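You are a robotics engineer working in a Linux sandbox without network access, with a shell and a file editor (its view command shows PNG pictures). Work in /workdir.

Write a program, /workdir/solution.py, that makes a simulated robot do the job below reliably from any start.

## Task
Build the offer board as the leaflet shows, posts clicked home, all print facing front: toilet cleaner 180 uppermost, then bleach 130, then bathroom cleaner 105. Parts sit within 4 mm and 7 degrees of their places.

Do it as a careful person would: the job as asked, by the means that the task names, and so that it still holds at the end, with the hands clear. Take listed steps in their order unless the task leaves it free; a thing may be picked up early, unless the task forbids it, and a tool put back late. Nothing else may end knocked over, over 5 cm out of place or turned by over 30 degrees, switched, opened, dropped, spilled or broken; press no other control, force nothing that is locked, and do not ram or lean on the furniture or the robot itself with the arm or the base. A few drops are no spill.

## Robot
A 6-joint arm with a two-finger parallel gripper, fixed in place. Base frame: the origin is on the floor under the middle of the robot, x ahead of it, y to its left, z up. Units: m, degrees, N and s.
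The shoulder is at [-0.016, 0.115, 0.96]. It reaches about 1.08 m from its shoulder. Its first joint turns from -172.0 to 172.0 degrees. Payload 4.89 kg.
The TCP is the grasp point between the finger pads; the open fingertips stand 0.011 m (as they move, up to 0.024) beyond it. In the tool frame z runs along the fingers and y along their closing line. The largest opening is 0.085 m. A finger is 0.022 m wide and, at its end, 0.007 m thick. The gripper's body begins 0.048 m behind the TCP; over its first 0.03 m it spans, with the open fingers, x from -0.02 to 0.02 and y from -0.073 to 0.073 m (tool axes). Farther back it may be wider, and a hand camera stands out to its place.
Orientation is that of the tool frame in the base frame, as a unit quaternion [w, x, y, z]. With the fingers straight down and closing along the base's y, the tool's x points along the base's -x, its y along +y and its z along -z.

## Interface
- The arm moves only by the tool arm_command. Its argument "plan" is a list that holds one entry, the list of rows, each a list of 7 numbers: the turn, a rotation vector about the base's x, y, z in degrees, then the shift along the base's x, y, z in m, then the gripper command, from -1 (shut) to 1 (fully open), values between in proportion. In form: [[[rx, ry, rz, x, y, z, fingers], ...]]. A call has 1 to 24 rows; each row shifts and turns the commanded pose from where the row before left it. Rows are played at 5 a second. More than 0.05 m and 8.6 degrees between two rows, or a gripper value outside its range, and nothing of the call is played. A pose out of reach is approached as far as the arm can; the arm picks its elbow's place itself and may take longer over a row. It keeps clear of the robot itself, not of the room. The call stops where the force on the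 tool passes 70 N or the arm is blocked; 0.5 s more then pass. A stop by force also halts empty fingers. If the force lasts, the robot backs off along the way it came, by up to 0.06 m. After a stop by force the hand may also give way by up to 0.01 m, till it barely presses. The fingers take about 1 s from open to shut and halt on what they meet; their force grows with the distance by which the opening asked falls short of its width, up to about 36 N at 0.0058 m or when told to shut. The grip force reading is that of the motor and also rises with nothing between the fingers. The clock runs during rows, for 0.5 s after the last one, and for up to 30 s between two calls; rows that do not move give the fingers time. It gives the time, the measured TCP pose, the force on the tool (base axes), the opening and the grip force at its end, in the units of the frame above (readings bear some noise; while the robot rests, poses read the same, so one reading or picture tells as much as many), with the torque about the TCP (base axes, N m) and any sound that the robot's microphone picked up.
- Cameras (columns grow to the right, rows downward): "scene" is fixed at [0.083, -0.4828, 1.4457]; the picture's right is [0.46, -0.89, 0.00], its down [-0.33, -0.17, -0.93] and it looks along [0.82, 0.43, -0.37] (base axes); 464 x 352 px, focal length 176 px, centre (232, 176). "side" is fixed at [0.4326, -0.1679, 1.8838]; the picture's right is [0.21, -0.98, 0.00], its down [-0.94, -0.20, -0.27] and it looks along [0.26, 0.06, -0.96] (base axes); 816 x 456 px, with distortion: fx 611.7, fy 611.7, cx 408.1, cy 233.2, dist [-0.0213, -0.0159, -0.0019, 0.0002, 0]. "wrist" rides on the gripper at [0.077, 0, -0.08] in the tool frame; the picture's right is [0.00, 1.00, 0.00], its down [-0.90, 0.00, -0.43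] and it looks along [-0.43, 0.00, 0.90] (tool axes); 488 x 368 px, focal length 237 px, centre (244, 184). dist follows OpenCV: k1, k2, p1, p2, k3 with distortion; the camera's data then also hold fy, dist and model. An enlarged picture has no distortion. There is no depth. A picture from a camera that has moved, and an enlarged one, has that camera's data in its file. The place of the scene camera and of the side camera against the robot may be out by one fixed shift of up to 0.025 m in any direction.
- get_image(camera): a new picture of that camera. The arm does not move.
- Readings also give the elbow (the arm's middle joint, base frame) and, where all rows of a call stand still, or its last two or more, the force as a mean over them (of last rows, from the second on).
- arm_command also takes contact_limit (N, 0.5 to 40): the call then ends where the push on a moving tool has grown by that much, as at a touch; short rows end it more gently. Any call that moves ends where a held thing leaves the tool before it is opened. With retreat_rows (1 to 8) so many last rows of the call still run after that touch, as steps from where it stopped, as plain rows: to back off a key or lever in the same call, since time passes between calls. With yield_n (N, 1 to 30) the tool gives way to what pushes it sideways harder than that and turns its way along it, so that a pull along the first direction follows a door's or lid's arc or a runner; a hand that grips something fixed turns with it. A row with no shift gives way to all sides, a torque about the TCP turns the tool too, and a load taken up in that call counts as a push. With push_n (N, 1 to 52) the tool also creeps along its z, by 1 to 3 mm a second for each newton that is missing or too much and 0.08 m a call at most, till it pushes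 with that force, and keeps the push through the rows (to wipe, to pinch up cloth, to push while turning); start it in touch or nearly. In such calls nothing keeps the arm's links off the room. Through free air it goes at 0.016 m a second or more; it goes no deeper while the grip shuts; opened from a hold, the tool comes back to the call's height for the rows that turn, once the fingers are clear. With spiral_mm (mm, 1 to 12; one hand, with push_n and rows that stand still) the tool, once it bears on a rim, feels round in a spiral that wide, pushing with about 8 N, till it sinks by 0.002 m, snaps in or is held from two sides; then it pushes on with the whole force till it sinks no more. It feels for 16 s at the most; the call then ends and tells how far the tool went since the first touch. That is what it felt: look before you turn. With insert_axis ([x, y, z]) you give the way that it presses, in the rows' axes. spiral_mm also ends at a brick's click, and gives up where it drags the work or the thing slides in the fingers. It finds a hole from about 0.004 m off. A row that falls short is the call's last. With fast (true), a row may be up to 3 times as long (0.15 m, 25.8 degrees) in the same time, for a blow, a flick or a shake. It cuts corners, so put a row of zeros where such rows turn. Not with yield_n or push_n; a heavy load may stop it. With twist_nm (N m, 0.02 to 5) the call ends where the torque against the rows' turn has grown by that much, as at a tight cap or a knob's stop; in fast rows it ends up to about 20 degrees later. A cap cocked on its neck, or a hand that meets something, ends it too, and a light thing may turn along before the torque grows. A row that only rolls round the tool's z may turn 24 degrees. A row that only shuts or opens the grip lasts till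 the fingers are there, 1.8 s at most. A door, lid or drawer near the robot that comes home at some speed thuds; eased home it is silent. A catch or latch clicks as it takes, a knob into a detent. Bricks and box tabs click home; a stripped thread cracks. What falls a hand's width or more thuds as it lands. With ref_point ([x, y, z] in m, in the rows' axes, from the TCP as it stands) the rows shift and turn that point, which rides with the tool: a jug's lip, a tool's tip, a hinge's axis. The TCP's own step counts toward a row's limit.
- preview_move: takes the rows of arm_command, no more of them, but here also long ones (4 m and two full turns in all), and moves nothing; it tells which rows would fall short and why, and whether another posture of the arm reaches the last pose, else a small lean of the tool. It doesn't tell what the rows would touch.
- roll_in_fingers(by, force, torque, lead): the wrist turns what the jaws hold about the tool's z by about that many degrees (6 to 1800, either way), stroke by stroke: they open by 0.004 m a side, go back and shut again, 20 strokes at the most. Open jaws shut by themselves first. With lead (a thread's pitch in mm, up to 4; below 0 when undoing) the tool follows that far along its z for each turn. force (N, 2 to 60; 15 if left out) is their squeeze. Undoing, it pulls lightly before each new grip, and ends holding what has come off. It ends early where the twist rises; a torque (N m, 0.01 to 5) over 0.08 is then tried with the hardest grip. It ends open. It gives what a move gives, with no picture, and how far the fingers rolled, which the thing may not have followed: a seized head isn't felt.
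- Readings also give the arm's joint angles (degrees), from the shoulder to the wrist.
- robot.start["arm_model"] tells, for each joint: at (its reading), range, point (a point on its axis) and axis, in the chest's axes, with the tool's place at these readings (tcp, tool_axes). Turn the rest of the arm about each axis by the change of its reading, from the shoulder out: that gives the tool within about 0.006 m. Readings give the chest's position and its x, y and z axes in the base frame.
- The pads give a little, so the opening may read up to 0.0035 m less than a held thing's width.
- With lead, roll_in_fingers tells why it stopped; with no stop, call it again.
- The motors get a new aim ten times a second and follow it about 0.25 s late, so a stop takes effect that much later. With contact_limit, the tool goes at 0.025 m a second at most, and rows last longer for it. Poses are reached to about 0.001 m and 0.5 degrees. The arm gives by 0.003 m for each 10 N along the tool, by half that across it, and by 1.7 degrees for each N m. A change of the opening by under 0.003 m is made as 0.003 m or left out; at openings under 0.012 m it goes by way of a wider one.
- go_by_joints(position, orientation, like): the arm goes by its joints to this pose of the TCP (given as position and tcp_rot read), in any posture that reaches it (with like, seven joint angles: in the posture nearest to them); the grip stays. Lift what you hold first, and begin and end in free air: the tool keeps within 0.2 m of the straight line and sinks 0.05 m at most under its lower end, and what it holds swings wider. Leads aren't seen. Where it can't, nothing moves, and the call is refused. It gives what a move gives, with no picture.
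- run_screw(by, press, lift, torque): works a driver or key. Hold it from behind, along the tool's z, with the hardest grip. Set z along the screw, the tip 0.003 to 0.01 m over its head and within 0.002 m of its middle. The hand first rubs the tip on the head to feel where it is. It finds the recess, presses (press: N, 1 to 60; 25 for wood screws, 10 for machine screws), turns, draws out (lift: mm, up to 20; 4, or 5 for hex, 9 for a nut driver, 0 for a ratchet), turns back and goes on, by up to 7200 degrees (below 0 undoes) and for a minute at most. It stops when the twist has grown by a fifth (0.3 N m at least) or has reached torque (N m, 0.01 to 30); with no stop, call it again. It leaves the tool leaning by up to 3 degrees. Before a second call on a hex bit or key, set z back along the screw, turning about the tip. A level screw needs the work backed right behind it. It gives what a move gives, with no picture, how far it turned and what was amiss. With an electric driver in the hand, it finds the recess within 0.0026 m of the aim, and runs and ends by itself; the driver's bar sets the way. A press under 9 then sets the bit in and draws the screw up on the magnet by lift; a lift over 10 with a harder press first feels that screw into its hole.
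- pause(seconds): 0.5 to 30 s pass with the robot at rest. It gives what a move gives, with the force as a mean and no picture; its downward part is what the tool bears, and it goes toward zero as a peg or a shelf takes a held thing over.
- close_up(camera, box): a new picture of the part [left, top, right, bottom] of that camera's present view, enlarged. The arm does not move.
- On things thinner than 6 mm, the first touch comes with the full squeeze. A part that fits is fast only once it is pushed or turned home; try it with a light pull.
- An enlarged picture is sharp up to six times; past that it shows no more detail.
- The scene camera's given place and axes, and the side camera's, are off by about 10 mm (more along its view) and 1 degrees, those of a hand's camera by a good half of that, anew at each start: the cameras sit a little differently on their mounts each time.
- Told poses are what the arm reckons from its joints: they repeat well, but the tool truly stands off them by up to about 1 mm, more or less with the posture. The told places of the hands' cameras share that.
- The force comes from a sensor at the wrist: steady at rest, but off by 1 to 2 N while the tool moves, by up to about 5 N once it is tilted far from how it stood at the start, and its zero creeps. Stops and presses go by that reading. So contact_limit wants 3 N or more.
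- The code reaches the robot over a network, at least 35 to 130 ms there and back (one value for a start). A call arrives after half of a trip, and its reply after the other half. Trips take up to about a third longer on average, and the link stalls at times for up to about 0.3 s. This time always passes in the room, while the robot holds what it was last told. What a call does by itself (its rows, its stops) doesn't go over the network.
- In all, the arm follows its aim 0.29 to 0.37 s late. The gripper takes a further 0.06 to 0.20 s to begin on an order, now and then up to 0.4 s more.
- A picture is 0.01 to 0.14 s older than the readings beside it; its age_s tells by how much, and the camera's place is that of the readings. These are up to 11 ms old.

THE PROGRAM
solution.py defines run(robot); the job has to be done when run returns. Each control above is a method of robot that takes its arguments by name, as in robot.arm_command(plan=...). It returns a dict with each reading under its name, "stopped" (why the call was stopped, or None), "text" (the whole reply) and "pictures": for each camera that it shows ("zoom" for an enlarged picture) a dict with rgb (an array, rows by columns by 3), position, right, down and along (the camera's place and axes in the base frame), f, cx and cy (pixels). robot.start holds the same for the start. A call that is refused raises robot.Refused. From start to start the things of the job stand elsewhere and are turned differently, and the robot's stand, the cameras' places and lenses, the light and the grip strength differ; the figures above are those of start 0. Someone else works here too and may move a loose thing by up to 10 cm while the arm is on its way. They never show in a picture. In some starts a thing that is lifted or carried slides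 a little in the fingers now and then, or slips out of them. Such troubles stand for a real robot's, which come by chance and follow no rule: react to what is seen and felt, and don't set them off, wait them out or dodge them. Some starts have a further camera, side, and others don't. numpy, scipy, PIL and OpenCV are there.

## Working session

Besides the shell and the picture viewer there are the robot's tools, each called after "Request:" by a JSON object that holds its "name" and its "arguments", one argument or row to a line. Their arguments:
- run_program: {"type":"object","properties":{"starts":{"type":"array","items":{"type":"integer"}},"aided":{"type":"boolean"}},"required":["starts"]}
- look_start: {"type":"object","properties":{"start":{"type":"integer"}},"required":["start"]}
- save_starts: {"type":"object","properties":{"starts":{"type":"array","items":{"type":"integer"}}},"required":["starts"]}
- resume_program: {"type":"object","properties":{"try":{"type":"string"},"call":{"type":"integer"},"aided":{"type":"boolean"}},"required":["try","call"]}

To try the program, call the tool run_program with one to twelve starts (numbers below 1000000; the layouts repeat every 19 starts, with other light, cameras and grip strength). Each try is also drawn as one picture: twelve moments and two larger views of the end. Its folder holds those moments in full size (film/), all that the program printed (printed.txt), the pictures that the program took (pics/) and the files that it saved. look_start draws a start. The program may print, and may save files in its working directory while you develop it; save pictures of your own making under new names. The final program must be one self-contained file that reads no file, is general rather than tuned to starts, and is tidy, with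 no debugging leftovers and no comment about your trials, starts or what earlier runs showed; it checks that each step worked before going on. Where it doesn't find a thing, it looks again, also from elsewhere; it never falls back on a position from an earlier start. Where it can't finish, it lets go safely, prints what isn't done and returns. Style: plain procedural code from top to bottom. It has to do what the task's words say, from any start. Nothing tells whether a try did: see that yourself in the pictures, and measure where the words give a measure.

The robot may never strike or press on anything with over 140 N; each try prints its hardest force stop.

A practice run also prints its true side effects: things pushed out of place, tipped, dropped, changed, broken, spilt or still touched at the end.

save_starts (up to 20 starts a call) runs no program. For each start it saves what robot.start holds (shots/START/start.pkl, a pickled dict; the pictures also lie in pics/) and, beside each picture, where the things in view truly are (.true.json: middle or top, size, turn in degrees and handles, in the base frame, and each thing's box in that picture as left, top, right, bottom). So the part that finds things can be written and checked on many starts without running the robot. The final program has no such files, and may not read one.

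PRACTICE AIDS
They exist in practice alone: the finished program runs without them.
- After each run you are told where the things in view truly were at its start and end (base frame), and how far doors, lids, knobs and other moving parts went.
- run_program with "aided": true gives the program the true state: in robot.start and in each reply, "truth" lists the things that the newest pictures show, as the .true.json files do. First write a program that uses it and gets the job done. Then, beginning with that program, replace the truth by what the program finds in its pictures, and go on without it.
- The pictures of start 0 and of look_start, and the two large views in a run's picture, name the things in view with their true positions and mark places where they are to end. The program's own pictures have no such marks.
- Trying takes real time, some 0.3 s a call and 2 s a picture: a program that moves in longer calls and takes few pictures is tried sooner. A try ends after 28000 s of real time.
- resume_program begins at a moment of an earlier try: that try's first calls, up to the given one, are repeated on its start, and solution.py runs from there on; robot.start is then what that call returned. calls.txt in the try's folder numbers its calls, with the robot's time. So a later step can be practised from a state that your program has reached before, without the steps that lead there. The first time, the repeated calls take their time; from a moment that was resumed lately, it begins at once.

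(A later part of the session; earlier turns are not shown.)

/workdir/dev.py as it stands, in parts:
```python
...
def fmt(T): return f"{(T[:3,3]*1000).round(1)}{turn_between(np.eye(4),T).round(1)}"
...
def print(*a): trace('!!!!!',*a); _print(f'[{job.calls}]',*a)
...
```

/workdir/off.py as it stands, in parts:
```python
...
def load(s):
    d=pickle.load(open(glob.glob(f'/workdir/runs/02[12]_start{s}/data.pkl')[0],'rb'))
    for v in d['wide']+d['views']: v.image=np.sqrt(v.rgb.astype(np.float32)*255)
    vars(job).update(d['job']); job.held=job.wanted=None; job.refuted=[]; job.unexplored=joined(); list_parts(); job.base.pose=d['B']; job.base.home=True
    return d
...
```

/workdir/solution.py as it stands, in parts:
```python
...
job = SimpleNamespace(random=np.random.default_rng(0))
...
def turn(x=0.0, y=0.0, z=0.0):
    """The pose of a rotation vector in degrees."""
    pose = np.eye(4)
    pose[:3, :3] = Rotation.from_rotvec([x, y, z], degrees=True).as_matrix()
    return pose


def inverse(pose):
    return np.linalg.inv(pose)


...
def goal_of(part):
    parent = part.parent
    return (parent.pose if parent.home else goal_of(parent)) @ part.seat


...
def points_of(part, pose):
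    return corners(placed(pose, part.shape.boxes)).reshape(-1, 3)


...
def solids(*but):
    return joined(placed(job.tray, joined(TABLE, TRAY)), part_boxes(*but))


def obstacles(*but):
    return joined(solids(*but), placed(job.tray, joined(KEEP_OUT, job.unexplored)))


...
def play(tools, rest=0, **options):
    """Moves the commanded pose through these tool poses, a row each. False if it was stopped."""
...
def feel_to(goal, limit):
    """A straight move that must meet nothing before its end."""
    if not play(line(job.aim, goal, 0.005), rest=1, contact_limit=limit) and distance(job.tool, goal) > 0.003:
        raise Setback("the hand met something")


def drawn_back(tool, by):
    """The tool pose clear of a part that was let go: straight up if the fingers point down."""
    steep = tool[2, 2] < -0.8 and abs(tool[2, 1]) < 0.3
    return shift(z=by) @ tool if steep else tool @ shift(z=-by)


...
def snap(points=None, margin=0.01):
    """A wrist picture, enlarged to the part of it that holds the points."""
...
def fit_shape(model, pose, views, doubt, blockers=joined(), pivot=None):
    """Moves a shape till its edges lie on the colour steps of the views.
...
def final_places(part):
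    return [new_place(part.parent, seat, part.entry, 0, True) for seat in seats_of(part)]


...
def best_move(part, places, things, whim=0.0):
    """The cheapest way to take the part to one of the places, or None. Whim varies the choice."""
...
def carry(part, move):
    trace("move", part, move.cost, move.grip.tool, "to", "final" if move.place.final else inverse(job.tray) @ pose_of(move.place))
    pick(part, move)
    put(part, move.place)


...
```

Request:
{"name": "resume_program", "arguments": {
  "try": "024_start20",
  "call": 219,
  "aided": true
}}

```text
start 20: the program ran to its end; ended at 638 s after 27 calls; force stops 0; side effects: none; picture: runs/025_start20/film.png
truly, at the start (base frame, m): orange offer panel middle [0.637, 0.272, 0.774], turned 87.0 degrees; figure one tile middle [0.595, -0.295, 0.771], turned -90.0 degrees; figure zero tile middle [0.643, -0.353, 0.771], turned -90.0 degrees; figure five tile middle [0.547, -0.411, 0.771], turned -90.0 degrees; blue offer panel middle [0.725, 0.209, 0.774], turned -85.0 degrees; figure one tile middle [0.547, -0.237, 0.771], turned -90.0 degrees; figure three tile middle [0.595, -0.411, 0.771], turned -90.0 degrees; figure zero tile middle [0.643, -0.295, 0.771], turned -90.0 degrees; teal offer panel middle [0.55, 0.298, 0.774], turned 75.0 degrees; figure one tile middle [0.643, -0.411, 0.771], turned -90.0 degrees; figure eight tile middle [0.547, -0.353, 0.771], turned -90.0 degrees; figure zero tile middle [0.595, -0.237, 0.771], turned -90.0 degrees; yellow header panel middle [0.792, 0.233, 0.777], turned -90.0 degrees; post cap middle [0.519, 0.007, 0.757], turned 175.0 degrees; post cap middle [0.82, -0.205, 0.757], turned 104.0 degrees; red star middle [0.562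, -0.052, 0.788], turned -90.0 degrees
truly, at the end (base frame, m): orange offer panel middle [0.7, -0.051, 0.796], turned -90.0 degrees; figure one tile middle [0.693, -0.054, 0.844], turned -90.0 degrees; figure zero tile middle [0.643, -0.353, 0.771], turned -90.0 degrees; figure five tile middle [0.692, -0.121, 0.794], turned -90.0 degrees; blue offer panel middle [0.699, -0.052, 0.846], turned -90.0 degrees; figure one tile middle [0.692, -0.052, 0.794], turned -90.0 degrees; figure three tile middle [0.595, -0.411, 0.771], turned -90.0 degrees; figure zero tile middle [0.643, -0.295, 0.771], turned -90.0 degrees; teal offer panel middle [0.55, 0.298, 0.774], turned 75.0 degrees; figure one tile middle [0.643, -0.411, 0.771], turned -90.0 degrees; figure eight tile middle [0.547, -0.353, 0.771], turned -90.0 degrees; figure zero tile middle [0.692, -0.087, 0.794], turned -90.0 degrees; yellow header panel middle [0.792, 0.233, 0.777], turned -90.0 degrees; post cap middle [0.519, 0.007, 0.757], turned 175.0 degrees; post cap middle [0.82, -0.205, 0.757], turned 104.0 degrees; red star middle [0.562, -0.052, 0.788], turned -90.0 degrees
[237] lean 1.5 0 0.88 [-21.2  -2.5  53.3][-0.   5.6  0. ]  err[ 0.  0. -0.] tilt 6/7
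[239] lean 1.5 1 0.9 [-21.3  -2.5  53.4][-0.1  5.6  0. ]  err[ 0.  0. -0.] tilt 6/7
[241] lean 1.5 2 0.9 [-21.3  -2.5  53.4][-0.1  5.6  0. ]  err[ 0.  0. -0.] tilt 6/7
[243] lean 1.5 3 0.9 [-21.3  -2.5  53.4][-0.1  5.6  0. ]  err[ 0.  0. -0.] tilt 6/7
[245] lean 1.5 4 0.9 [-21.3  -2.6  53.4][-0.1  5.5  0. ]  err[ 0.  0. -0.] tilt 6/7
[246] Traceback (most recent call last):
  File "solution.py", line 1793, in run
    build()
    ~~~~~^^
  File "solution.py", line 1809, in build
    move=best_move(part,[pl],obstacles(part)); carry(part,move)
                                               ~~~~~^^^^^^^^^^^
  File "solution.py", line 1643, in carry
    trace("move", part, move.cost, move.grip.tool, "to", "final" if move.place.final else inverse(job.tray) @ pose_of(move.place))
                        ^^^^^^^^^
AttributeError: 'NoneType' object has no attribute 'cost'

{'arm_command': 45.6, 'all': 669, 'close_up': 3.5, 'pause': 35.6}
```

```bash
cd /workdir && cat > /tmp/tl.py <<'E'
import pickle,glob,sys,re
for run in sys.argv[1:]:
    T={int(l.split()[0]):float(l.split()[1]) for l in open(f'/workdir/runs/{run}/calls.txt') if l[0].isdigit()}
    hist={}
    for f in sorted(glob.glob(f'/workdir/runs/{run}/k*.pkl')):
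        d=pickle.load(open(f,'rb')); n=int(re.search(r'k(\d+)_',f).group(1)); b=d['job']['base'].pose[:3,3]
        for t in d['truth']:
            if 'tile' in t['name'] and t['centre'][2]>0.79 and abs(t['centre'][0]-b[0]+0.02)<0.006 and t['centre'][2]<0.9:
                key=(round((t['centre'][2]-0.794)/0.05),round((b[1]-t['centre'][1])/0.034))
                h=hist.setdefault(key,[])
                v=int(t['tilt']*(1 if t['centre'][0]-b[0]>-0.0206 else -1))
                if len(h)<2 or h[-1][1]!=v or h[-2][1]!=v: h.append((int(T.get(n,0)),v))
                else: h[-1]=(int(T.get(n,0)),v)
    print(run)
    for k in sorted(hist): print('  ',k,' '.join(f'{a}s:{b}' for a,b in hist[k]))
E
python /tmp/tl.py 024_start24 024_start21 024_start29 024_start25 024_start30
```

```text
024_start24
   (0, 0) 368s:0 865s:0 880s:-1 887s:-1 905s:0 1046s:0
   (0, 1) 414s:0 447s:0 459s:-1 494s:-1 510s:0 672s:0 689s:-3 747s:-3 766s:-1 773s:-1 791s:0 829s:0 842s:-3 865s:-3 880s:0 1046s:0
   (0, 2) 459s:-1 494s:-1 510s:0 672s:0 689s:-7 1046s:-7
   (1, 0) 348s:0 580s:-6 610s:-6 623s:-8 672s:-8 689s:-9 747s:-9 766s:-8 829s:-8 842s:-9 1046s:-9
   (1, 1) 399s:-1 623s:-3 672s:-3 689s:-9 747s:-9 766s:-8 829s:-8 842s:-9 1046s:-9
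   (1, 2) 447s:-1 689s:-6 747s:-6 766s:-8 829s:-8 842s:-9 1046s:-9
   (2, 0) 567s:0 804s:-8 829s:-8 842s:-9 1046s:-9
   (2, 1) 610s:0 842s:-6 865s:-6 880s:-9 1046s:-9
   (2, 2) 672s:1 880s:-6 887s:-6 905s:-9 1046s:-9
024_start21
   (0, 0) 408s:-2 424s:-2 442s:-1 459s:0 489s:0 502s:-3 604s:-3 618s:0 993s:0
   (0, 1) 459s:0 470s:0 489s:-1 502s:4 558s:4 581s:7 993s:7
   (0, 2) 502s:-4 558s:-4 581s:-7 993s:-7
   (1, 0) 395s:-1 618s:-5 649s:-5 668s:-9 805s:-9 826s:-8 852s:-8 865s:-9 993s:-9
   (1, 1) 442s:-1 668s:-9 805s:-9 826s:-8 852s:-8 865s:-9 993s:-9
   (1, 2) 489s:-1 732s:-6 805s:-6 826s:-9 993s:-9
   (2, 0) 604s:0 865s:-8 891s:-8 903s:-9 993s:-9
   (2, 1) 649s:1
   (2, 2) 714s:1
024_start29
   (0, 0) 386s:0 966s:0
   (0, 1) 429s:1 443s:-5 471s:-5 487s:-7 966s:-7
   (0, 2) 487s:-1 524s:-1 545s:0 966s:0
   (1, 0) 373s:0 614s:-8 660s:-8 669s:-9 780s:-9 799s:-8 831s:-8 847s:-9 966s:-9
   (1, 1) 416s:1 669s:0 677s:1 699s:-6 705s:-6 722s:-7 739s:-9 780s:-9 799s:-8 831s:-8 847s:-9 966s:-9
   (1, 2) 471s:1 739s:-7 780s:-7 799s:-8 831s:-8 847s:-9 966s:-9
   (2, 0) 601s:0 847s:-9 966s:-9
   (2, 1) 660s:0
   (2, 2) 722s:-1
024_start25
   (0, 0) 412s:-7 486s:-7 503s:7 750s:7
   (0, 1) 455s:-2 465s:-2 486s:1 503s:-1 537s:-1 553s:0 750s:0
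   (0, 2) 503s:-1 537s:-1 553s:0 750s:0
   (1, 0) 400s:0 630s:-9 750s:-9
   (1, 1) 443s:0
   (1, 2) 486s:-1
   (2, 0) 618s:0
024_start30
   (0, 0) 355s:-7 701s:-7
   (0, 1) 401s:-3 431s:-3 448s:0 701s:0
   (0, 2) 448s:0 701s:0
   (1, 0) 342s:1 579s:-9 701s:-9
   (1, 1) 388s:1
   (1, 2) 431s:1
   (2, 0) 563s:1
```

```bash
cd /workdir && awk '$2>655 && $2<742' runs/024_start29/calls.txt | awk '{printf "%s %s %s; ",$1,$2,substr($4,1,3)}'; echo; awk -F'[][]' '$2>=272 && $2<=312' runs/024_start29/log.txt | grep -v "find\|settle" | cut -c1-170
```

```text
274 656.6 arm; 275 657.7 arm; 276 660.3 arm; 277 660.4 clo; 278 664.1 arm; 279 665.4 arm; 280 666.7 arm; 281 668.0 arm; 282 669.3 arm; 283 669.4 clo; 284 672.0 arm; 285 673.2 arm; 286 674.5 arm; 287 675.8 arm; 288 677.1 arm; 289 677.2 clo; 290 679.8 arm; 291 681.7 arm; 292 683.4 arm; 293 685.1 arm; 294 686.3 arm; 295 687.6 arm; 296 688.9 arm; 297 690.2 arm; 298 691.4 arm; 299 692.8 arm; 300 694.1 arm; 301 695.8 arm; 302 699.1 arm; 303 699.2 clo; 304 705.3 arm; 305 705.4 clo; 306 708.9 arm; 307 710.8 arm; 308 713.1 arm; 309 718.6 arm; 310 719.7 arm; 311 722.3 arm; 312 722.6 clo; 313 726.2 arm; 314 727.9 arm; 315 729.3 arm; 316 730.6 arm; 317 731.9 arm; 318 733.2 arm; 319 734.5 arm; 320 735.8 arm; 321 739.1 arm; 322 739.2 clo; 
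[277] in hand 0.589 10 [ 0.6 -1.5 -0.6][-0.1 -0.5 -0.4]  0.611 10.6 [ 0.6 -1.9 -1.1][ 0.  -0.6 -0.3]
[277] parent 0.504 8.44 [ 0.5  0.6 -0.1][ 0.  -0.2  0.3]
[279] down [ 0.2 -0.1  7.2][-0.4 -0.3  0.3] [ 0.1 -0.4  0.9]
[280] press -0.1 [-0.9 -0.3  4.8]
[281] press -0.2 [-1.9 -0.2  9.4]
[283] in hand 0.571 7.99 [ 0.2  0.1 -0.2][ 0.4 -0.4  0. ]  0.57 7.96 [ 0.2  0.2 -0.2][ 0.5 -0.4  0. ]
[285] down [1.3 0.  6.7][ 0.1  0.4 -0.1] [ 0.1 -0.   0.7]
[286] press -0.1 [-0.9 -0.2  4.8]
[287] press -0.2 [-2.  -0.1  9.1]
[289] in hand 0.535 5.98 [ 0.1 -0.  -0. ][ 0.1 -0.   0.3]  0.529 6.84 [-0.   1.5  0.3][2.9 0.1 0.2]
[294] down [-0.8 -1.3  5.7][0.1 0.3 0.2] [ 0.6 -0.6  0.6]
[295] press -0.1 [-0.1 -1.8  3.6]
[296] press -0.2 [ 0.9 -1.8  6.7]
[297] press -1.3 [ 0.7 -2.3 10.4]
[298] down [-0.4 -2.3 -0.5][-0.4 -0.1  0.2] [ 1.2 -1.8  0.3]
[299] press -0.2 [ 0.4 -5.3  4. ]
[300] seated [-0.4 -2.3 -0.6][-0.2 -0.   0.1]
[303] left 0.822 0.483 [ 0.7 -1.6 -0.6][-0.5 -5.9 -0.2]
[303] ===== figure 3 for the bleach [-19.9 -35.7  52.5][-0.4 -6.3  0.1] sure err[ 0. -1. -2.] tilt 6/6
[303] ===== figure 0 for the bleach [ -69.  -243.2  -19.8][-0.  -0.1  0.5] sure err[ 0.  0. -1.] tilt 0/0
[303] move figure 0 for the bleach [ -69.  -243.2  -19.8][-0.  -0.1  0.5] sure err[ 0.  0. -1.] tilt 0/0 1.72 [-0.   7.1 49.3][113.4 113.4 -25.1] to final
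[305] before grip 0.878 0.81 14 [ 0.1 -0.3  0.2][-0.   0.2 -0.6] other 14 [ 0.1 -0.3  0.1][-0.   0.2 -0.6]
[307] gripped 0.0048 [-1.4 -0.6 -0.3] [ 0.2 -0.5  0.6][ 0.1 -0.2 -0.2]
[312] in hand 0.667 12 [ 1.  -1.6 -0.3][-0.3 -1.1 -0. ]  0.673 12 [ 1.  -1.7 -0.4][-0.3 -1.1 -0. ]
[312] parent 0.422 5.87 [-0.  -1.7  0.2][-0.   0.  -0.4]
```

```bash
cd /workdir && cat > exp.py <<'E'
RESUME='024_start20/ck0219.pkl'
def lean_of(part,view):
    fits=[fit_shape(part.shape,goal_of(part)@turn(y=a),[view],(0.7,1.2,0.7,0.5,2,0.7),solids(part),goal_of(part)) for a in (-8,-4,0,4,8)]
    f=max(fits,key=lambda f:f.evidence); return f
def tilts():
    b=job.base.pose[:3,3]; o=[]
    for t in _truth['now']:
        if 'tile' in t['name'] and 0.79<t['centre'][2]<0.9: o.append((round((t['centre'][2]-0.794)/0.05),round((b[1]-t['centre'][1])/0.034),int(t['tilt']*(1 if t['centre'][0]-b[0]>-0.0206 else -1))))
    return sorted(o)
W=[0.0065]
def let_go():
    part, job.held = job.held, None
    part.pose, part.sure = job.tool @ job.in_hand, False
    job.asked_opening=W[0]; o=[]; f0=job.force
    for k in range(3):
        play([],rest=1); o.append(round(job.opening*1000,1))
    job.robot.close_up(camera='wrist',box=[0,0,488,368]); t=tilts()
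    feel_to(drawn_back(job.aim, 0.03), 8)
    v=snap(points_of(part,part.pose),0.015); f=lean_of(part,v); part.pose=f.pose
    print('w',W[0],o,'caged',t,'after',fmt(inverse(goal_of(part))@f.pose),tilts())
def build():
    tiles=[p for p in job.parts if p.kind=='tile' and p.parent and p.parent.colour=='blue']
    for part,w in zip(tiles,(0.0065,0.006,0.007)):
        job.wanted=part; W[0]=w
        move=best_move(part,final_places(part),obstacles(part)); carry(part,move)
        part.home=True; part.pose=goal_of(part)
E
cat src/*.py dev.py exp.py > solution.py
```

```text
(no output)
```

Request:
{"name": "resume_program", "arguments": {
  "try": "024_start20",
  "call": 219,
  "aided": true
}}

```text
start 20: the program ran to its end; ended at 672 s after 62 calls; force stops 0; side effects: none; picture: runs/026_start20/film.png
truly, at the start (base frame, m): orange offer panel middle [0.637, 0.272, 0.774], turned 87.0 degrees; figure one tile middle [0.595, -0.295, 0.771], turned -90.0 degrees; figure zero tile middle [0.643, -0.353, 0.771], turned -90.0 degrees; figure five tile middle [0.547, -0.411, 0.771], turned -90.0 degrees; blue offer panel middle [0.725, 0.209, 0.774], turned -85.0 degrees; figure one tile middle [0.547, -0.237, 0.771], turned -90.0 degrees; figure three tile middle [0.595, -0.411, 0.771], turned -90.0 degrees; figure zero tile middle [0.643, -0.295, 0.771], turned -90.0 degrees; teal offer panel middle [0.55, 0.298, 0.774], turned 75.0 degrees; figure one tile middle [0.643, -0.411, 0.771], turned -90.0 degrees; figure eight tile middle [0.547, -0.353, 0.771], turned -90.0 degrees; figure zero tile middle [0.595, -0.237, 0.771], turned -90.0 degrees; yellow header panel middle [0.792, 0.233, 0.777], turned -90.0 degrees; post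 cap middle [0.519, 0.007, 0.757], turned 175.0 degrees; post cap middle [0.82, -0.205, 0.757], turned 104.0 degrees; red star middle [0.562, -0.052, 0.788], turned -90.0 degrees
truly, at the end (base frame, m): orange offer panel middle [0.7, -0.051, 0.796], turned -90.0 degrees; figure one tile middle [0.693, -0.054, 0.844], turned -90.0 degrees; figure zero tile middle [0.643, -0.353, 0.771], turned -90.0 degrees; blue offer panel middle [0.699, -0.051, 0.846], turned -90.0 degrees; figure three tile middle [0.689, -0.087, 0.843], turned -90.0 degrees; figure zero tile middle [0.689, -0.122, 0.843], turned -90.0 degrees; teal offer panel middle [0.551, 0.298, 0.774], turned 75.0 degrees; figure one tile middle [0.643, -0.411, 0.771], turned -90.0 degrees; figure eight tile middle [0.547, -0.353, 0.771], turned -90.0 degrees; yellow header panel middle [0.792, 0.233, 0.777], turned -90.0 degrees; post cap middle [0.519, 0.007, 0.757], turned 175.0 degrees; post cap middle [0.82, -0.205, 0.757], turned 104.0 degrees; red star middle [0.562, -0.052, 0.788], turned -90.0 degrees; sign post middle [0.712, 0.059, 0.864], turned -90.0 degrees; sign post middle [0.712, -0.163, 0.864], turned -90.0 degrees; sign foot middle [0.707, -0.052, 0.76], turned -90.0 degrees
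[239] w 0.0065 [5.5, 5.5, 5.5] caged [(1, 0, -1)] after [ 0.  -0.5 -0.2][-0.1 -2.9  0. ] [(1, 0, -3)]
[260] w 0.006 [6.2, 6.2, 6.2] caged [(1, 0, 6), (1, 1, -1)] after [ 0.6  0.8 -0.4][-0.2 -8.7 -0.1] [(1, 0, 6), (1, 1, -9)]
[280] w 0.007 [6.2, 6.2, 6.2] caged [(1, 0, 6), (1, 1, -9), (1, 2, -2)] after [ 0.7 -0.1 -0.3][-0.1 -8.5  0.2] [(1, 0, 6), (1, 1, -9), (1, 2, -9)]
{'arm_command': 158.3, 'all': 171, 'close_up': 5.5, 'get_image': 1.0}
```

```bash
cd /workdir && cat > /tmp/st.py <<'E'
import re,sys,glob
for run in sys.argv[1:]:
  for f in sorted(glob.glob(f'/workdir/runs/{run}/log.txt')):
    print(f.split('/')[-2]); cur=None
    for l in open(f):
        l=re.sub(r' +',' ',l.rstrip()).replace('[ ','[').replace(' ]',']')
        if '] move ' in l:
            cur=re.sub(r'figure |for the | cleaner|of the ','',l.split('move ')[1].split(' [')[0])[:12]; n=l.split(']')[0][1:]; hand=[]; downs=[]; par=''; bef=''
        elif cur and 'in hand' in l:
            m=re.search(r'in hand (\S+) (\S+) (\[.*?\])(\[.*?\]) (SLID)? ?(\S+) (\S+) (\[.*?\])(\[.*?\])',l); w=float(m[2])/(float(m[1])-.3)
            hand.append(f"{m[1][:4]} {m[3]} d{(float(m[7])-float(m[2]))/w:.2f}"+(f" SLID{m[8]}{m[9]}" if m[5] else ''))
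        elif cur and 'parent' in l: par=re.search(r'parent (\S+) \S+ (\[.*?\])',l); par=par[1][:4]+par[2]
        elif cur and '] down' in l: downs.append(re.search(r'down (\[.*?\])',l)[1])
        elif cur and 'seated' in l:
            print(f" {n} {cur:12} H {hand[0] if hand else ''} P {par} n{len(downs)} S{re.search(r'seated (.*?\])',l)[1]}",*[h for h in hand[1:] if 'SLID' in h]); cur=None
        elif '!!!!!' in l: print('  ',l[:110])
E
python /tmp/st.py 024_start24 024_start21 024_start29 024_start25
```

```text
024_start24
 47 left post    H 0.68 [-1.2 1.3 1.2] d0.00 P 0.81[-0. -0.1 -0.] n1 S[0.2 0.1 1.3]
 76 right post   H 0.75 [2. -0.4 1.5] d0.03 P 0.77[-0.2 -0.2 -0.] n1 S[-0.2 -0.1 1.8]
 114 bathroom pan H 0.67 [0.3 -0.1 1.1] d0.00 P 0.68[0.2 0.1 -0.] n1 S[0.1 -0.1 1.1]
 134 1 bathroom   H 0.63 [0.1 0.7 -0.4] d0.02 P 0.65[-0.2 -0.5 0.1] n1 S[-0.3 0.3 2.4]
 156 0 bathroom   H 0.63 [0.6 0.3 0.2] d-0.00 P 0.49[-0.5 -0. 0.1] n1 S[0.2 -0.5 0.3]
 175 5 bathroom   H 0.65 [0.9 0.9 0.6] d0.00 P 0.55[0. -1. 0.1] n1 S[0.5 1. 0.2]
 202 bleach panel H 0.62 [0.2 0.4 0.7] d0.01 P 0.66[0.2 0.3 -0.] n2 S[-0.3 -0.5 0.4]
 222 1 bleach     H 0.60 [0.1 0.6 0.7] d0.01 P 0.55[-0.5 -0.4 -0.1] n1 S[-0.1 0.7 0.5]
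 239 3 bleach     H 0.57 [0.6 -1.4 -0.6] d0.01 P 0.47[0.3 -0.8 -0.] n1 S[-0.4 -0.4 -0.6]
 263 0 bleach     H 0.60 [0.6 -0.1 0.3] d0.00 P 0.46[0. 0.2 -0.] n1 S[0.3 -0.4 0.3]
 290 toilet panel H 0.65 [0.2 -0.8 0.8] d0.00 P 0.64[0.1 0. -0.] n1 S[0.1 -0.1 1.]
 308 1 toilet     H 0.53 [0.3 -0.6 -0.5] d-0.00 P 0.48[-0.2 -0.1 -0.1] n1 S[0.5 -0.2 -0.5]
 325 8 toilet     H 0.54 [0.3 -1.1 -0.3] d0.00 P 0.43[-0.2 0.3 -0.] n1 S[0.5 -0.3 0.1]
 342 0 toilet     H 0.64 [0.5 -0.7 0.7] d0.01 P 0.49[0.2 -0.2 -0.1] n1 S[0. 0. 1.1]
 359 header       H 0.60 [0.2 0.8 1.6] d0.02 P 0.61[-0.1 -0.1 0.] n1 S[0.3 0.2 1.]
 379 cap left pos H 0.65 [0.6 0.1 -0.8] d0.04 P 0.66[0.1 -0.1 0.1] n1 S[0.7 -0.4 2.9]
 396 cap right po H 0.73 [0.8 0. -0.9] d0.03 P 0.73[0.4 0.1 0.1] n1 S[0.5 -0.3 2.6]
 414 star         H 0.60 [-0.1 -0.5 1.] d0.01 P 0.63[-0.9 0.4 0.1] n1 S[0. -0.3 0.5]
   [434] !!!!! The offer board is built.
024_start21
 47 cap right po H 0.81 [0.8 -0.2 -1.3] d0.01 P  n1 S[0.1 -0.5 -1.]
 62 left post    H 0.82 [0.9 0.4 0.8] d0.00 P 0.89[-0. -0.2 -0.] n1 S[0.4 -0.1 0.8]
 92 right post   H 0.80 [1.4 1. 0.9] d0.00 P 0.84[-0.2 -0.2 -0.] n1 S[0.1 0.2 0.8]
 125 bathroom pan H 0.78 [0.3 -0.4 1.] d0.00 P 0.89[0.1 -0. -0.] n1 S[-0.1 0.4 0.6]
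 143 1 bathroom   H 0.74 [0.5 -0.5 0.5] d0.00 P 0.79[0. 0.3 -0.] n1 S[-0. 0.2 0.1]
 160 0 bathroom   H 0.54 [0.4 0.1 1.7] d0.04 P 0.71[-0.5 0.2 0.] n1 S[0.2 -0. 1.7]
 181 5 bathroom   H 0.56 [0.6 0.5 -0.] d0.04 P 0.65[0.3 -0.5 0.2] n1 S[0.3 0. 0.1]
 208 bleach panel H 0.79 [0.3 0.1 0.6] d0.00 P 0.89[0.3 -0. 0.] n1 S[0.4 0. 0.4]
 225 1 bleach     H 0.68 [0.4 -0.3 0.1] d0.01 P 0.54[0.5 0.3 -0.] n1 S[-0.3 -0.3 -0.]
 241 3 bleach     H 0.56 [0.4 -1.3 -1.] d0.00 P 0.58[-0.8 0.3 -0.1] n1 S[0.2 -0.1 -0.6]
 268 0 bleach     H 0.50 [0.7 0.3 0.1] d0.02 P 0.44[-0.1 0.3 -0.1] n1 S[-0.1 0.3 1.2]
   [297] !!!!! toilet cleaner panel: it is no longer where it was
 305 toilet panel H 0.72 [-0.2 -0.2 -0.3] d0.00 P 0.77[0.1 -0.1 -0.] n1 S[0.1 -0. -0.3]
 322 1 toilet     H 0.57 [0.3 0.3 0.5] d0.01 P 0.53[-0. -0.7 -0.1] n1 S[0.3 -0.2 0.4]
   [417] !!!!! Not done: figure 1 for the toilet cleaner, figure 8 for the toilet cleaner, figure 0 for the toile
024_start29
 47 left post    H 0.81 [0.2 -1.1 1.] d0.00 P 0.91[-0.2 0. -0.] n1 S[0.1 -0.2 1.]
 79 right post   H 0.84 [0.9 -0.2 0.8] d0.00 P 0.88[0.1 -0.2 0.] n1 S[1. -0.4 1.]
   [120] !!!!! bathroom cleaner panel: it is no longer where it was
 128 bathroom pan H 0.75 [0.4 0.3 1.5] d0.00 P 0.67[0.4 0.3 -0.] n1 S[-0.2 -0.2 1.3]
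 145 1 bathroom   H 0.68 [0. 0.7 -0.5] d0.00 P 0.81[-0.6 0.7 -0.] n1 S[-0.5 0.2 -0.8]
 163 0 bathroom   H 0.61 [0.4 -0.4 0.4] d0.01 P 0.66[0.6 0.6 0.] n2 S[0.7 -1.4 1.4]
 191 5 bathroom   H 0.69 [0.9 -0.4 0.4] d0.00 P 0.68[0.2 -2. 0.2] n1 S[0.4 0.2 0.2]
 220 bleach panel H 0.77 [0.5 -0.7 1.5] d0.00 P 0.72[-0. 0.3 -0.] n1 S[-0.4 -0.4 1.3]
 241 1 bleach     H 0.65 [0. 0.8 0.] d0.00 P 0.72[-0.6 0.6 -0.1] n1 S[0.1 0.1 -0.4]
 266 3 bleach     H 0.58 [0.6 -1.5 -0.6] d0.02 P 0.50[0.5 0.6 -0.1] n4 S[-0.4 -2.3 -0.6]
 303 0 bleach     H 0.66 [1. -1.6 -0.3] d0.00 P 0.42[-0. -1.7 0.2] n1 S[0.6 -0.8 -0.3]
 330 toilet panel H 0.69 [0.6 -0. 2.3] d-0.00 P 0.67[0.2 0.1 -0.] n1 S[0.3 -0.4 1.9]
 345 1 toilet     H 0.73 [0.2 1.1 -0.2] d0.00 P 0.55[-0.1 0.6 0.1] n1 S[0.2 0.3 -0.9]
   [445] !!!!! Not done: figure 1 for the toilet cleaner, figure 8 for the toilet cleaner, figure 0 for the toile
024_start25
 47 cap right po H 0.73 [0. -0.8 -0.8] d0.02 P  n1 S[-0. 0.2 -1.]
 64 left post    H 0.80 [-0.6 0.5 0.8] d0.00 P 0.89[-0.2 0.3 -0.] n1 S[0.5 -0.2 0.9]
 95 right post   H 0.79 [-0.1 -0.5 0.9] d0.00 P 0.87[-0.1 -0.4 0.] n1 S[0.3 0.1 1.]
 131 bathroom pan H 0.70 [0.1 0.1 0.6] d0.26 SLID[-0.9 0.4 -3.8][1. 1.1 -0.1] P 0.88[0.3 0.2 -0.] n3 S[-0.2 -0.4 -3.3]
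 155 1 bathroom   H 0.67 [0. -0.6 0.5] d0.01 P 0.78[0.3 -0.1 0.] n1 S[-0.1 -0.3 0.8]
 173 0 bathroom   H 0.65 [0.1 0.6 0.1] d0.00 P 0.70[-0.1 -0.2 -0.] n1 S[-0.1 0. 0.5]
 191 5 bathroom   H 0.66 [0.8 0.6 0.3] d0.03 P 0.60[0.5 -1.2 0.3] n1 S[-0. -0.2 0.9]
 221 bleach panel H 0.70 [0.1 0.5 0.3] d0.25 SLID[-0.8 -1.3 -3.4][-1.5 1.1 0.] P 0.79[0. 0. 0.] n3 S[0. -1.8 -1.5]
 248 1 bleach     H 0.62 [0.2 -0.3 0.1] d0.03 P 0.5[0.7 -0.2 -0.] n1 S[-0.1 0.3 -0.1]
   [344] !!!!! Not done: figure 1 for the bleach, figure 3 for the bleach, figure 0 for the bleach, toilet cleane
```

```bash
cd /workdir && awk -F'[][]' '($2>=131 && $2<=155)||($2>=229 && $2<=248)' runs/024_start25/log.txt | grep -v "find\|settle\|seen" | sed 's/  */ /g' | cut -c1-170; awk -F'[][]' '($2>=379 && $2<=434)' runs/024_start24/log.txt | grep -v "find\|settle\|seen\|parent\|before"| sed 's/  */ /g' | cut -c1-170
```

```text
[131] inspected bathroom cleaner panel [-77.1 285. -22. ][-0. -0. -0.1] sure err[-0. 1. -0.] tilt 0/0
[131] move bathroom cleaner panel [-77.1 285. -22. ][-0. -0. -0.1] sure err[-0. 1. -0.] tilt 0/0 0.222 [ -0. -18. 48.9][127.3 127.3 -0. ] to final
[133] before grip 0.549 0.93 20.6 [ 0.1 -1.3 -0. ][-0. 0.1 -0.1] other 20.8 [ 0. -1.3 -0. ][ 0. 0.1 -0.1]
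[135] gripped 0.004 [ 0.3 -0.2 0.9] [ 0.2 -0.7 -0. ][-0.1 0.2 -0.1]
[139] in hand 0.708 12.6 [0.1 0.1 0.6][ 0.1 0.1 -0. ] SLID 0.703 20.7 [-0.9 0.4 -3.8][ 1. 1.1 -0.1]
[139] parent 0.884 5.59 [ 0.3 0.2 -0. ][ 0. 0. -0.]
[141] down [ -0.3 -0.4 148.5][ 0.1 0.2 -0.1] [-0.4 -0.9 -1.3]
[142] press -0.2 [-1.6 -2.6 1.1]
[143] press -2.4 [-0.7 -0.6 0.4]
[144] press -4.8 [-0.5 -0.3 0.2]
[145] down [-0.2 -0.5 58.8][ 0.1 0.2 -0.1] [-1. -0.8 -1.2]
[146] press -0.4 [-2.2 -2.3 1.1]
[147] press -3.5 [-0.4 -0.5 0.4]
[148] press -5.3 [-0.1 0. -0. ]
[149] down [-0.3 -0.7 -2.6][ 0.2 0.1 -0.1] [-0.1 0.3 0. ]
[150] press -0.8 [-0.2 -0.3 2.9]
[151] press -1.5 [-0.2 -0.8 6.1]
[152] seated [-0.2 -0.4 -3.3][ 0.5 0. -0.1]
[155] left 0.64 0.857 [ 0.1 0.7 -2.4][ 0.4 0.3 -0.1]
[155] ===== bathroom cleaner panel [-0.1 0.9 -2.2][ 0.4 0.4 -0.1] sure err[ 0. 0. -3.] tilt 1/0
[155] ===== figure 1 for the bathroom cleaner [-165.7 -185. -19.5][-0.1 0.6 0. ] sure err[0. 0. 0.] tilt 1/0
[155] move figure 1 for the bathroom cleaner [-165.7 -185. -19.5][-0.1 0.6 0. ] sure err[0. 0. 0.] tilt 1/0 1.23 [ 0. 2.9 46.6][ 122. -122. 10.7] to final
[229] in hand 0.706 12.5 [0.1 0.5 0.3][0. 0.2 0. ] SLID 0.695 20.1 [-0.8 -1.3 -3.4][-1.5 1.1 0. ]
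[229] parent 0.794 5.91 [0. 0. 0.][ 0. -0. -0.1]
[232] down [ -0.1 -0.6 141.8][-0.2 -0.1 0.1] [-0.2 -0.5 -0.3]
[233] press -0.8 [-0.1 -1.1 0.8]
[234] press -1.4 [-1.3 -3.8 3.3]
[235] press -3.6 [ 0.1 -3.9 3.6]
[236] press -7.2 [ 0.1 -1.7 1. ]
[237] down [ 0.2 -1.7 114.3][-0.2 -0.1 0.1] [-0.1 -1. -0.9]
[238] press -1.3 [-1.3 -3.3 1.4]
[239] press -3.5 [-0.4 -1.1 0.3]
[240] press -5.9 [-0.5 -0.4 0.1]
[242] down [-0.1 -2.1 -0.6][-0.2 -0.1 0.1] [-0.1 0.2 0.5]
[243] press -0.5 [-0.8 0.2 2.5]
[244] press -1.2 [-1. 1.6 5.9]
[245] seated [ 0. -1.8 -1.5][-0.3 0. 0.1]
[248] left 0.636 0.833 [-0. -1.1 -2.4][-0.5 -0. 0. ]
[248] ===== bleach panel [-0.3 -1. 47.9][-0.5 -0. -0.1] sure err[ 0. -1. -3.] tilt 0/1
[248] ===== figure 1 for the bleach [-116.7 -243.1 -19.6][ 0.1 -0.9 0.6] sure err[ 1. 0. -0.] tilt 1/0
[248] move figure 1 for the bleach [-116.7 -243.1 -19.6][ 0.1 -0.9 0.6] sure err[ 1. 0. -0.] tilt 1/0 1.18 [ 0. 2.9 46.6][ 122. -122. 10.7] to final
[379] left 0.573 0.778 [0.1 0.4 1.6][ 0.1 -0.8 0.3]
[379] ===== header [ 0.3 0.4 151.7][ 0.1 -0.8 0.2] sure err[-0. -0. 1.] tilt 1/1
[379] ===== cap of the left post [-93.1 -98.1 -22. ][ -0. -0. -25.1] sure err[-0. 0. -0.] tilt 0/0
[379] move cap of the left post [-93.1 -98.1 -22. ][ -0. -0. -25.1] sure err[-0. 0. -0.] tilt 0/0 4.85e-08 [ 0. -0. 27.1][ 0. 180. -0.] to final
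[383] gripped 0.0318 [ 0.8 -0.5 0.5] [ 1. 0.1 -0.5][ 0.2 -0.2 0.2]
[387] in hand 0.654 11 [ 0.6 0.1 -0.8][ 0.1 -0.5 -0. ] 0.695 12.3 [ 0.3 0.1 -0.8][ 0.1 1.9 -0. ]
[389] down [ 0.7 -0.2 8.3][-0.3 -0.5 0.2] [ 0.4 -0.1 0.3]
[390] press -2.1 [ 0.7 -0.4 0.4]
[391] press -3.4 [ 2.9 -0.3 1.5]
[392] press -5.4 [ 1. -0.8 0.7]
[393] seated [ 0.7 -0.4 2.9][-0.4 -0. 0.1]
[396] left 0.801 0.718 [ 0.3 -0.3 -0.4][-0.2 -0.1 0.2]
[396] ===== cap of the left post [ 0.8 110.6 190.4][-0.2 -0.1 0.1] sure err[ 1. 0. -1.] tilt 0/0
[396] ===== cap of the right post [-183.8 92.9 -22. ][ -0. 0. 148.] sure err[ 0. 0. -0.] tilt 0/0
[396] move cap of the right post [-183.8 92.9 -22. ][ -0. 0. 148.] sure err[ 0. 0. -0.] tilt 0/0 6.42e-08 [-0. -0. 27.1][ -0. -180. -0.] to final
[401] gripped 0.0318 [ 0.8 -0.3 0.5] [-0.4 -0.1 -0.2][-0.5 -0.1 0.1]
[405] in hand 0.735 13.5 [ 0.8 0. -0.9][-0. -0.6 -0. ] 0.765 14.5 [ 0.5 0. -0.8][-0. 1.4 -0. ]
[407] down [ 0.5 -0.5 8. ][-0.1 -0.1 -0.1] [0.1 0.3 0.8]
[408] press 0 [-0.2 0.2 4.4]
[409] press -3.7 [-0.1 0.2 0.7]
[410] press -5.4 [-0.6 0.1 0.6]
[411] seated [ 0.5 -0.3 2.6][-0.1 -0.1 -0.1]
[414] left 0.786 0.702 [ 0.4 -0.3 -0.4][-0.1 -0.1 0.3]
[414] ===== cap of the right post [ 0.9 -111.3 190.4][-0.1 -0. 0.3] sure err[ 1. 0. -1.] tilt 0/0
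[414] ===== star [-150.5 0.3 -21.2][ 0.4 0.4 -0.1] sure err[-0. 0. -2.] tilt 1/0
[414] move star [-150.5 0.3 -21.2][ 0.4 0.4 -0.1] sure err[-0. 0. -2.] tilt 1/0 0.00182 [-0. 0. 70.9][ 127.3 -127.3 0. ] to final
[419] gripped 0.0041 [ 1.1 -0.6 0.1] [-1. -0.3 -0.3][-0.1 -0.1 0.1]
[423] in hand 0.602 22.4 [-0.1 -0.5 1. ][-0.6 -0.1 0.5] 0.615 22.9 [-0.1 -0.7 0.9][-0.9 -0.1 0.5]
[428] down [-0.1 -0.3 0.5][ 0.1 -0.1 -0.2] [-0.5 -0.2 1.2]
[429] press -0.1 [-0.5 0.1 4.1]
[430] seated [ 0. -0.3 0.5][ 0.1 -0.1 -0.2]
[433] left 0.607 0.654 [-0.3 -0.5 0.5][-0.1 -1.8 0.1]
[433] ===== star [ -1. -0.1 191.7][-0.1 -1.8 0. ] sure err[-0. 1. -1.] tilt 2/2
[434] !!!!! The offer board is built.
```

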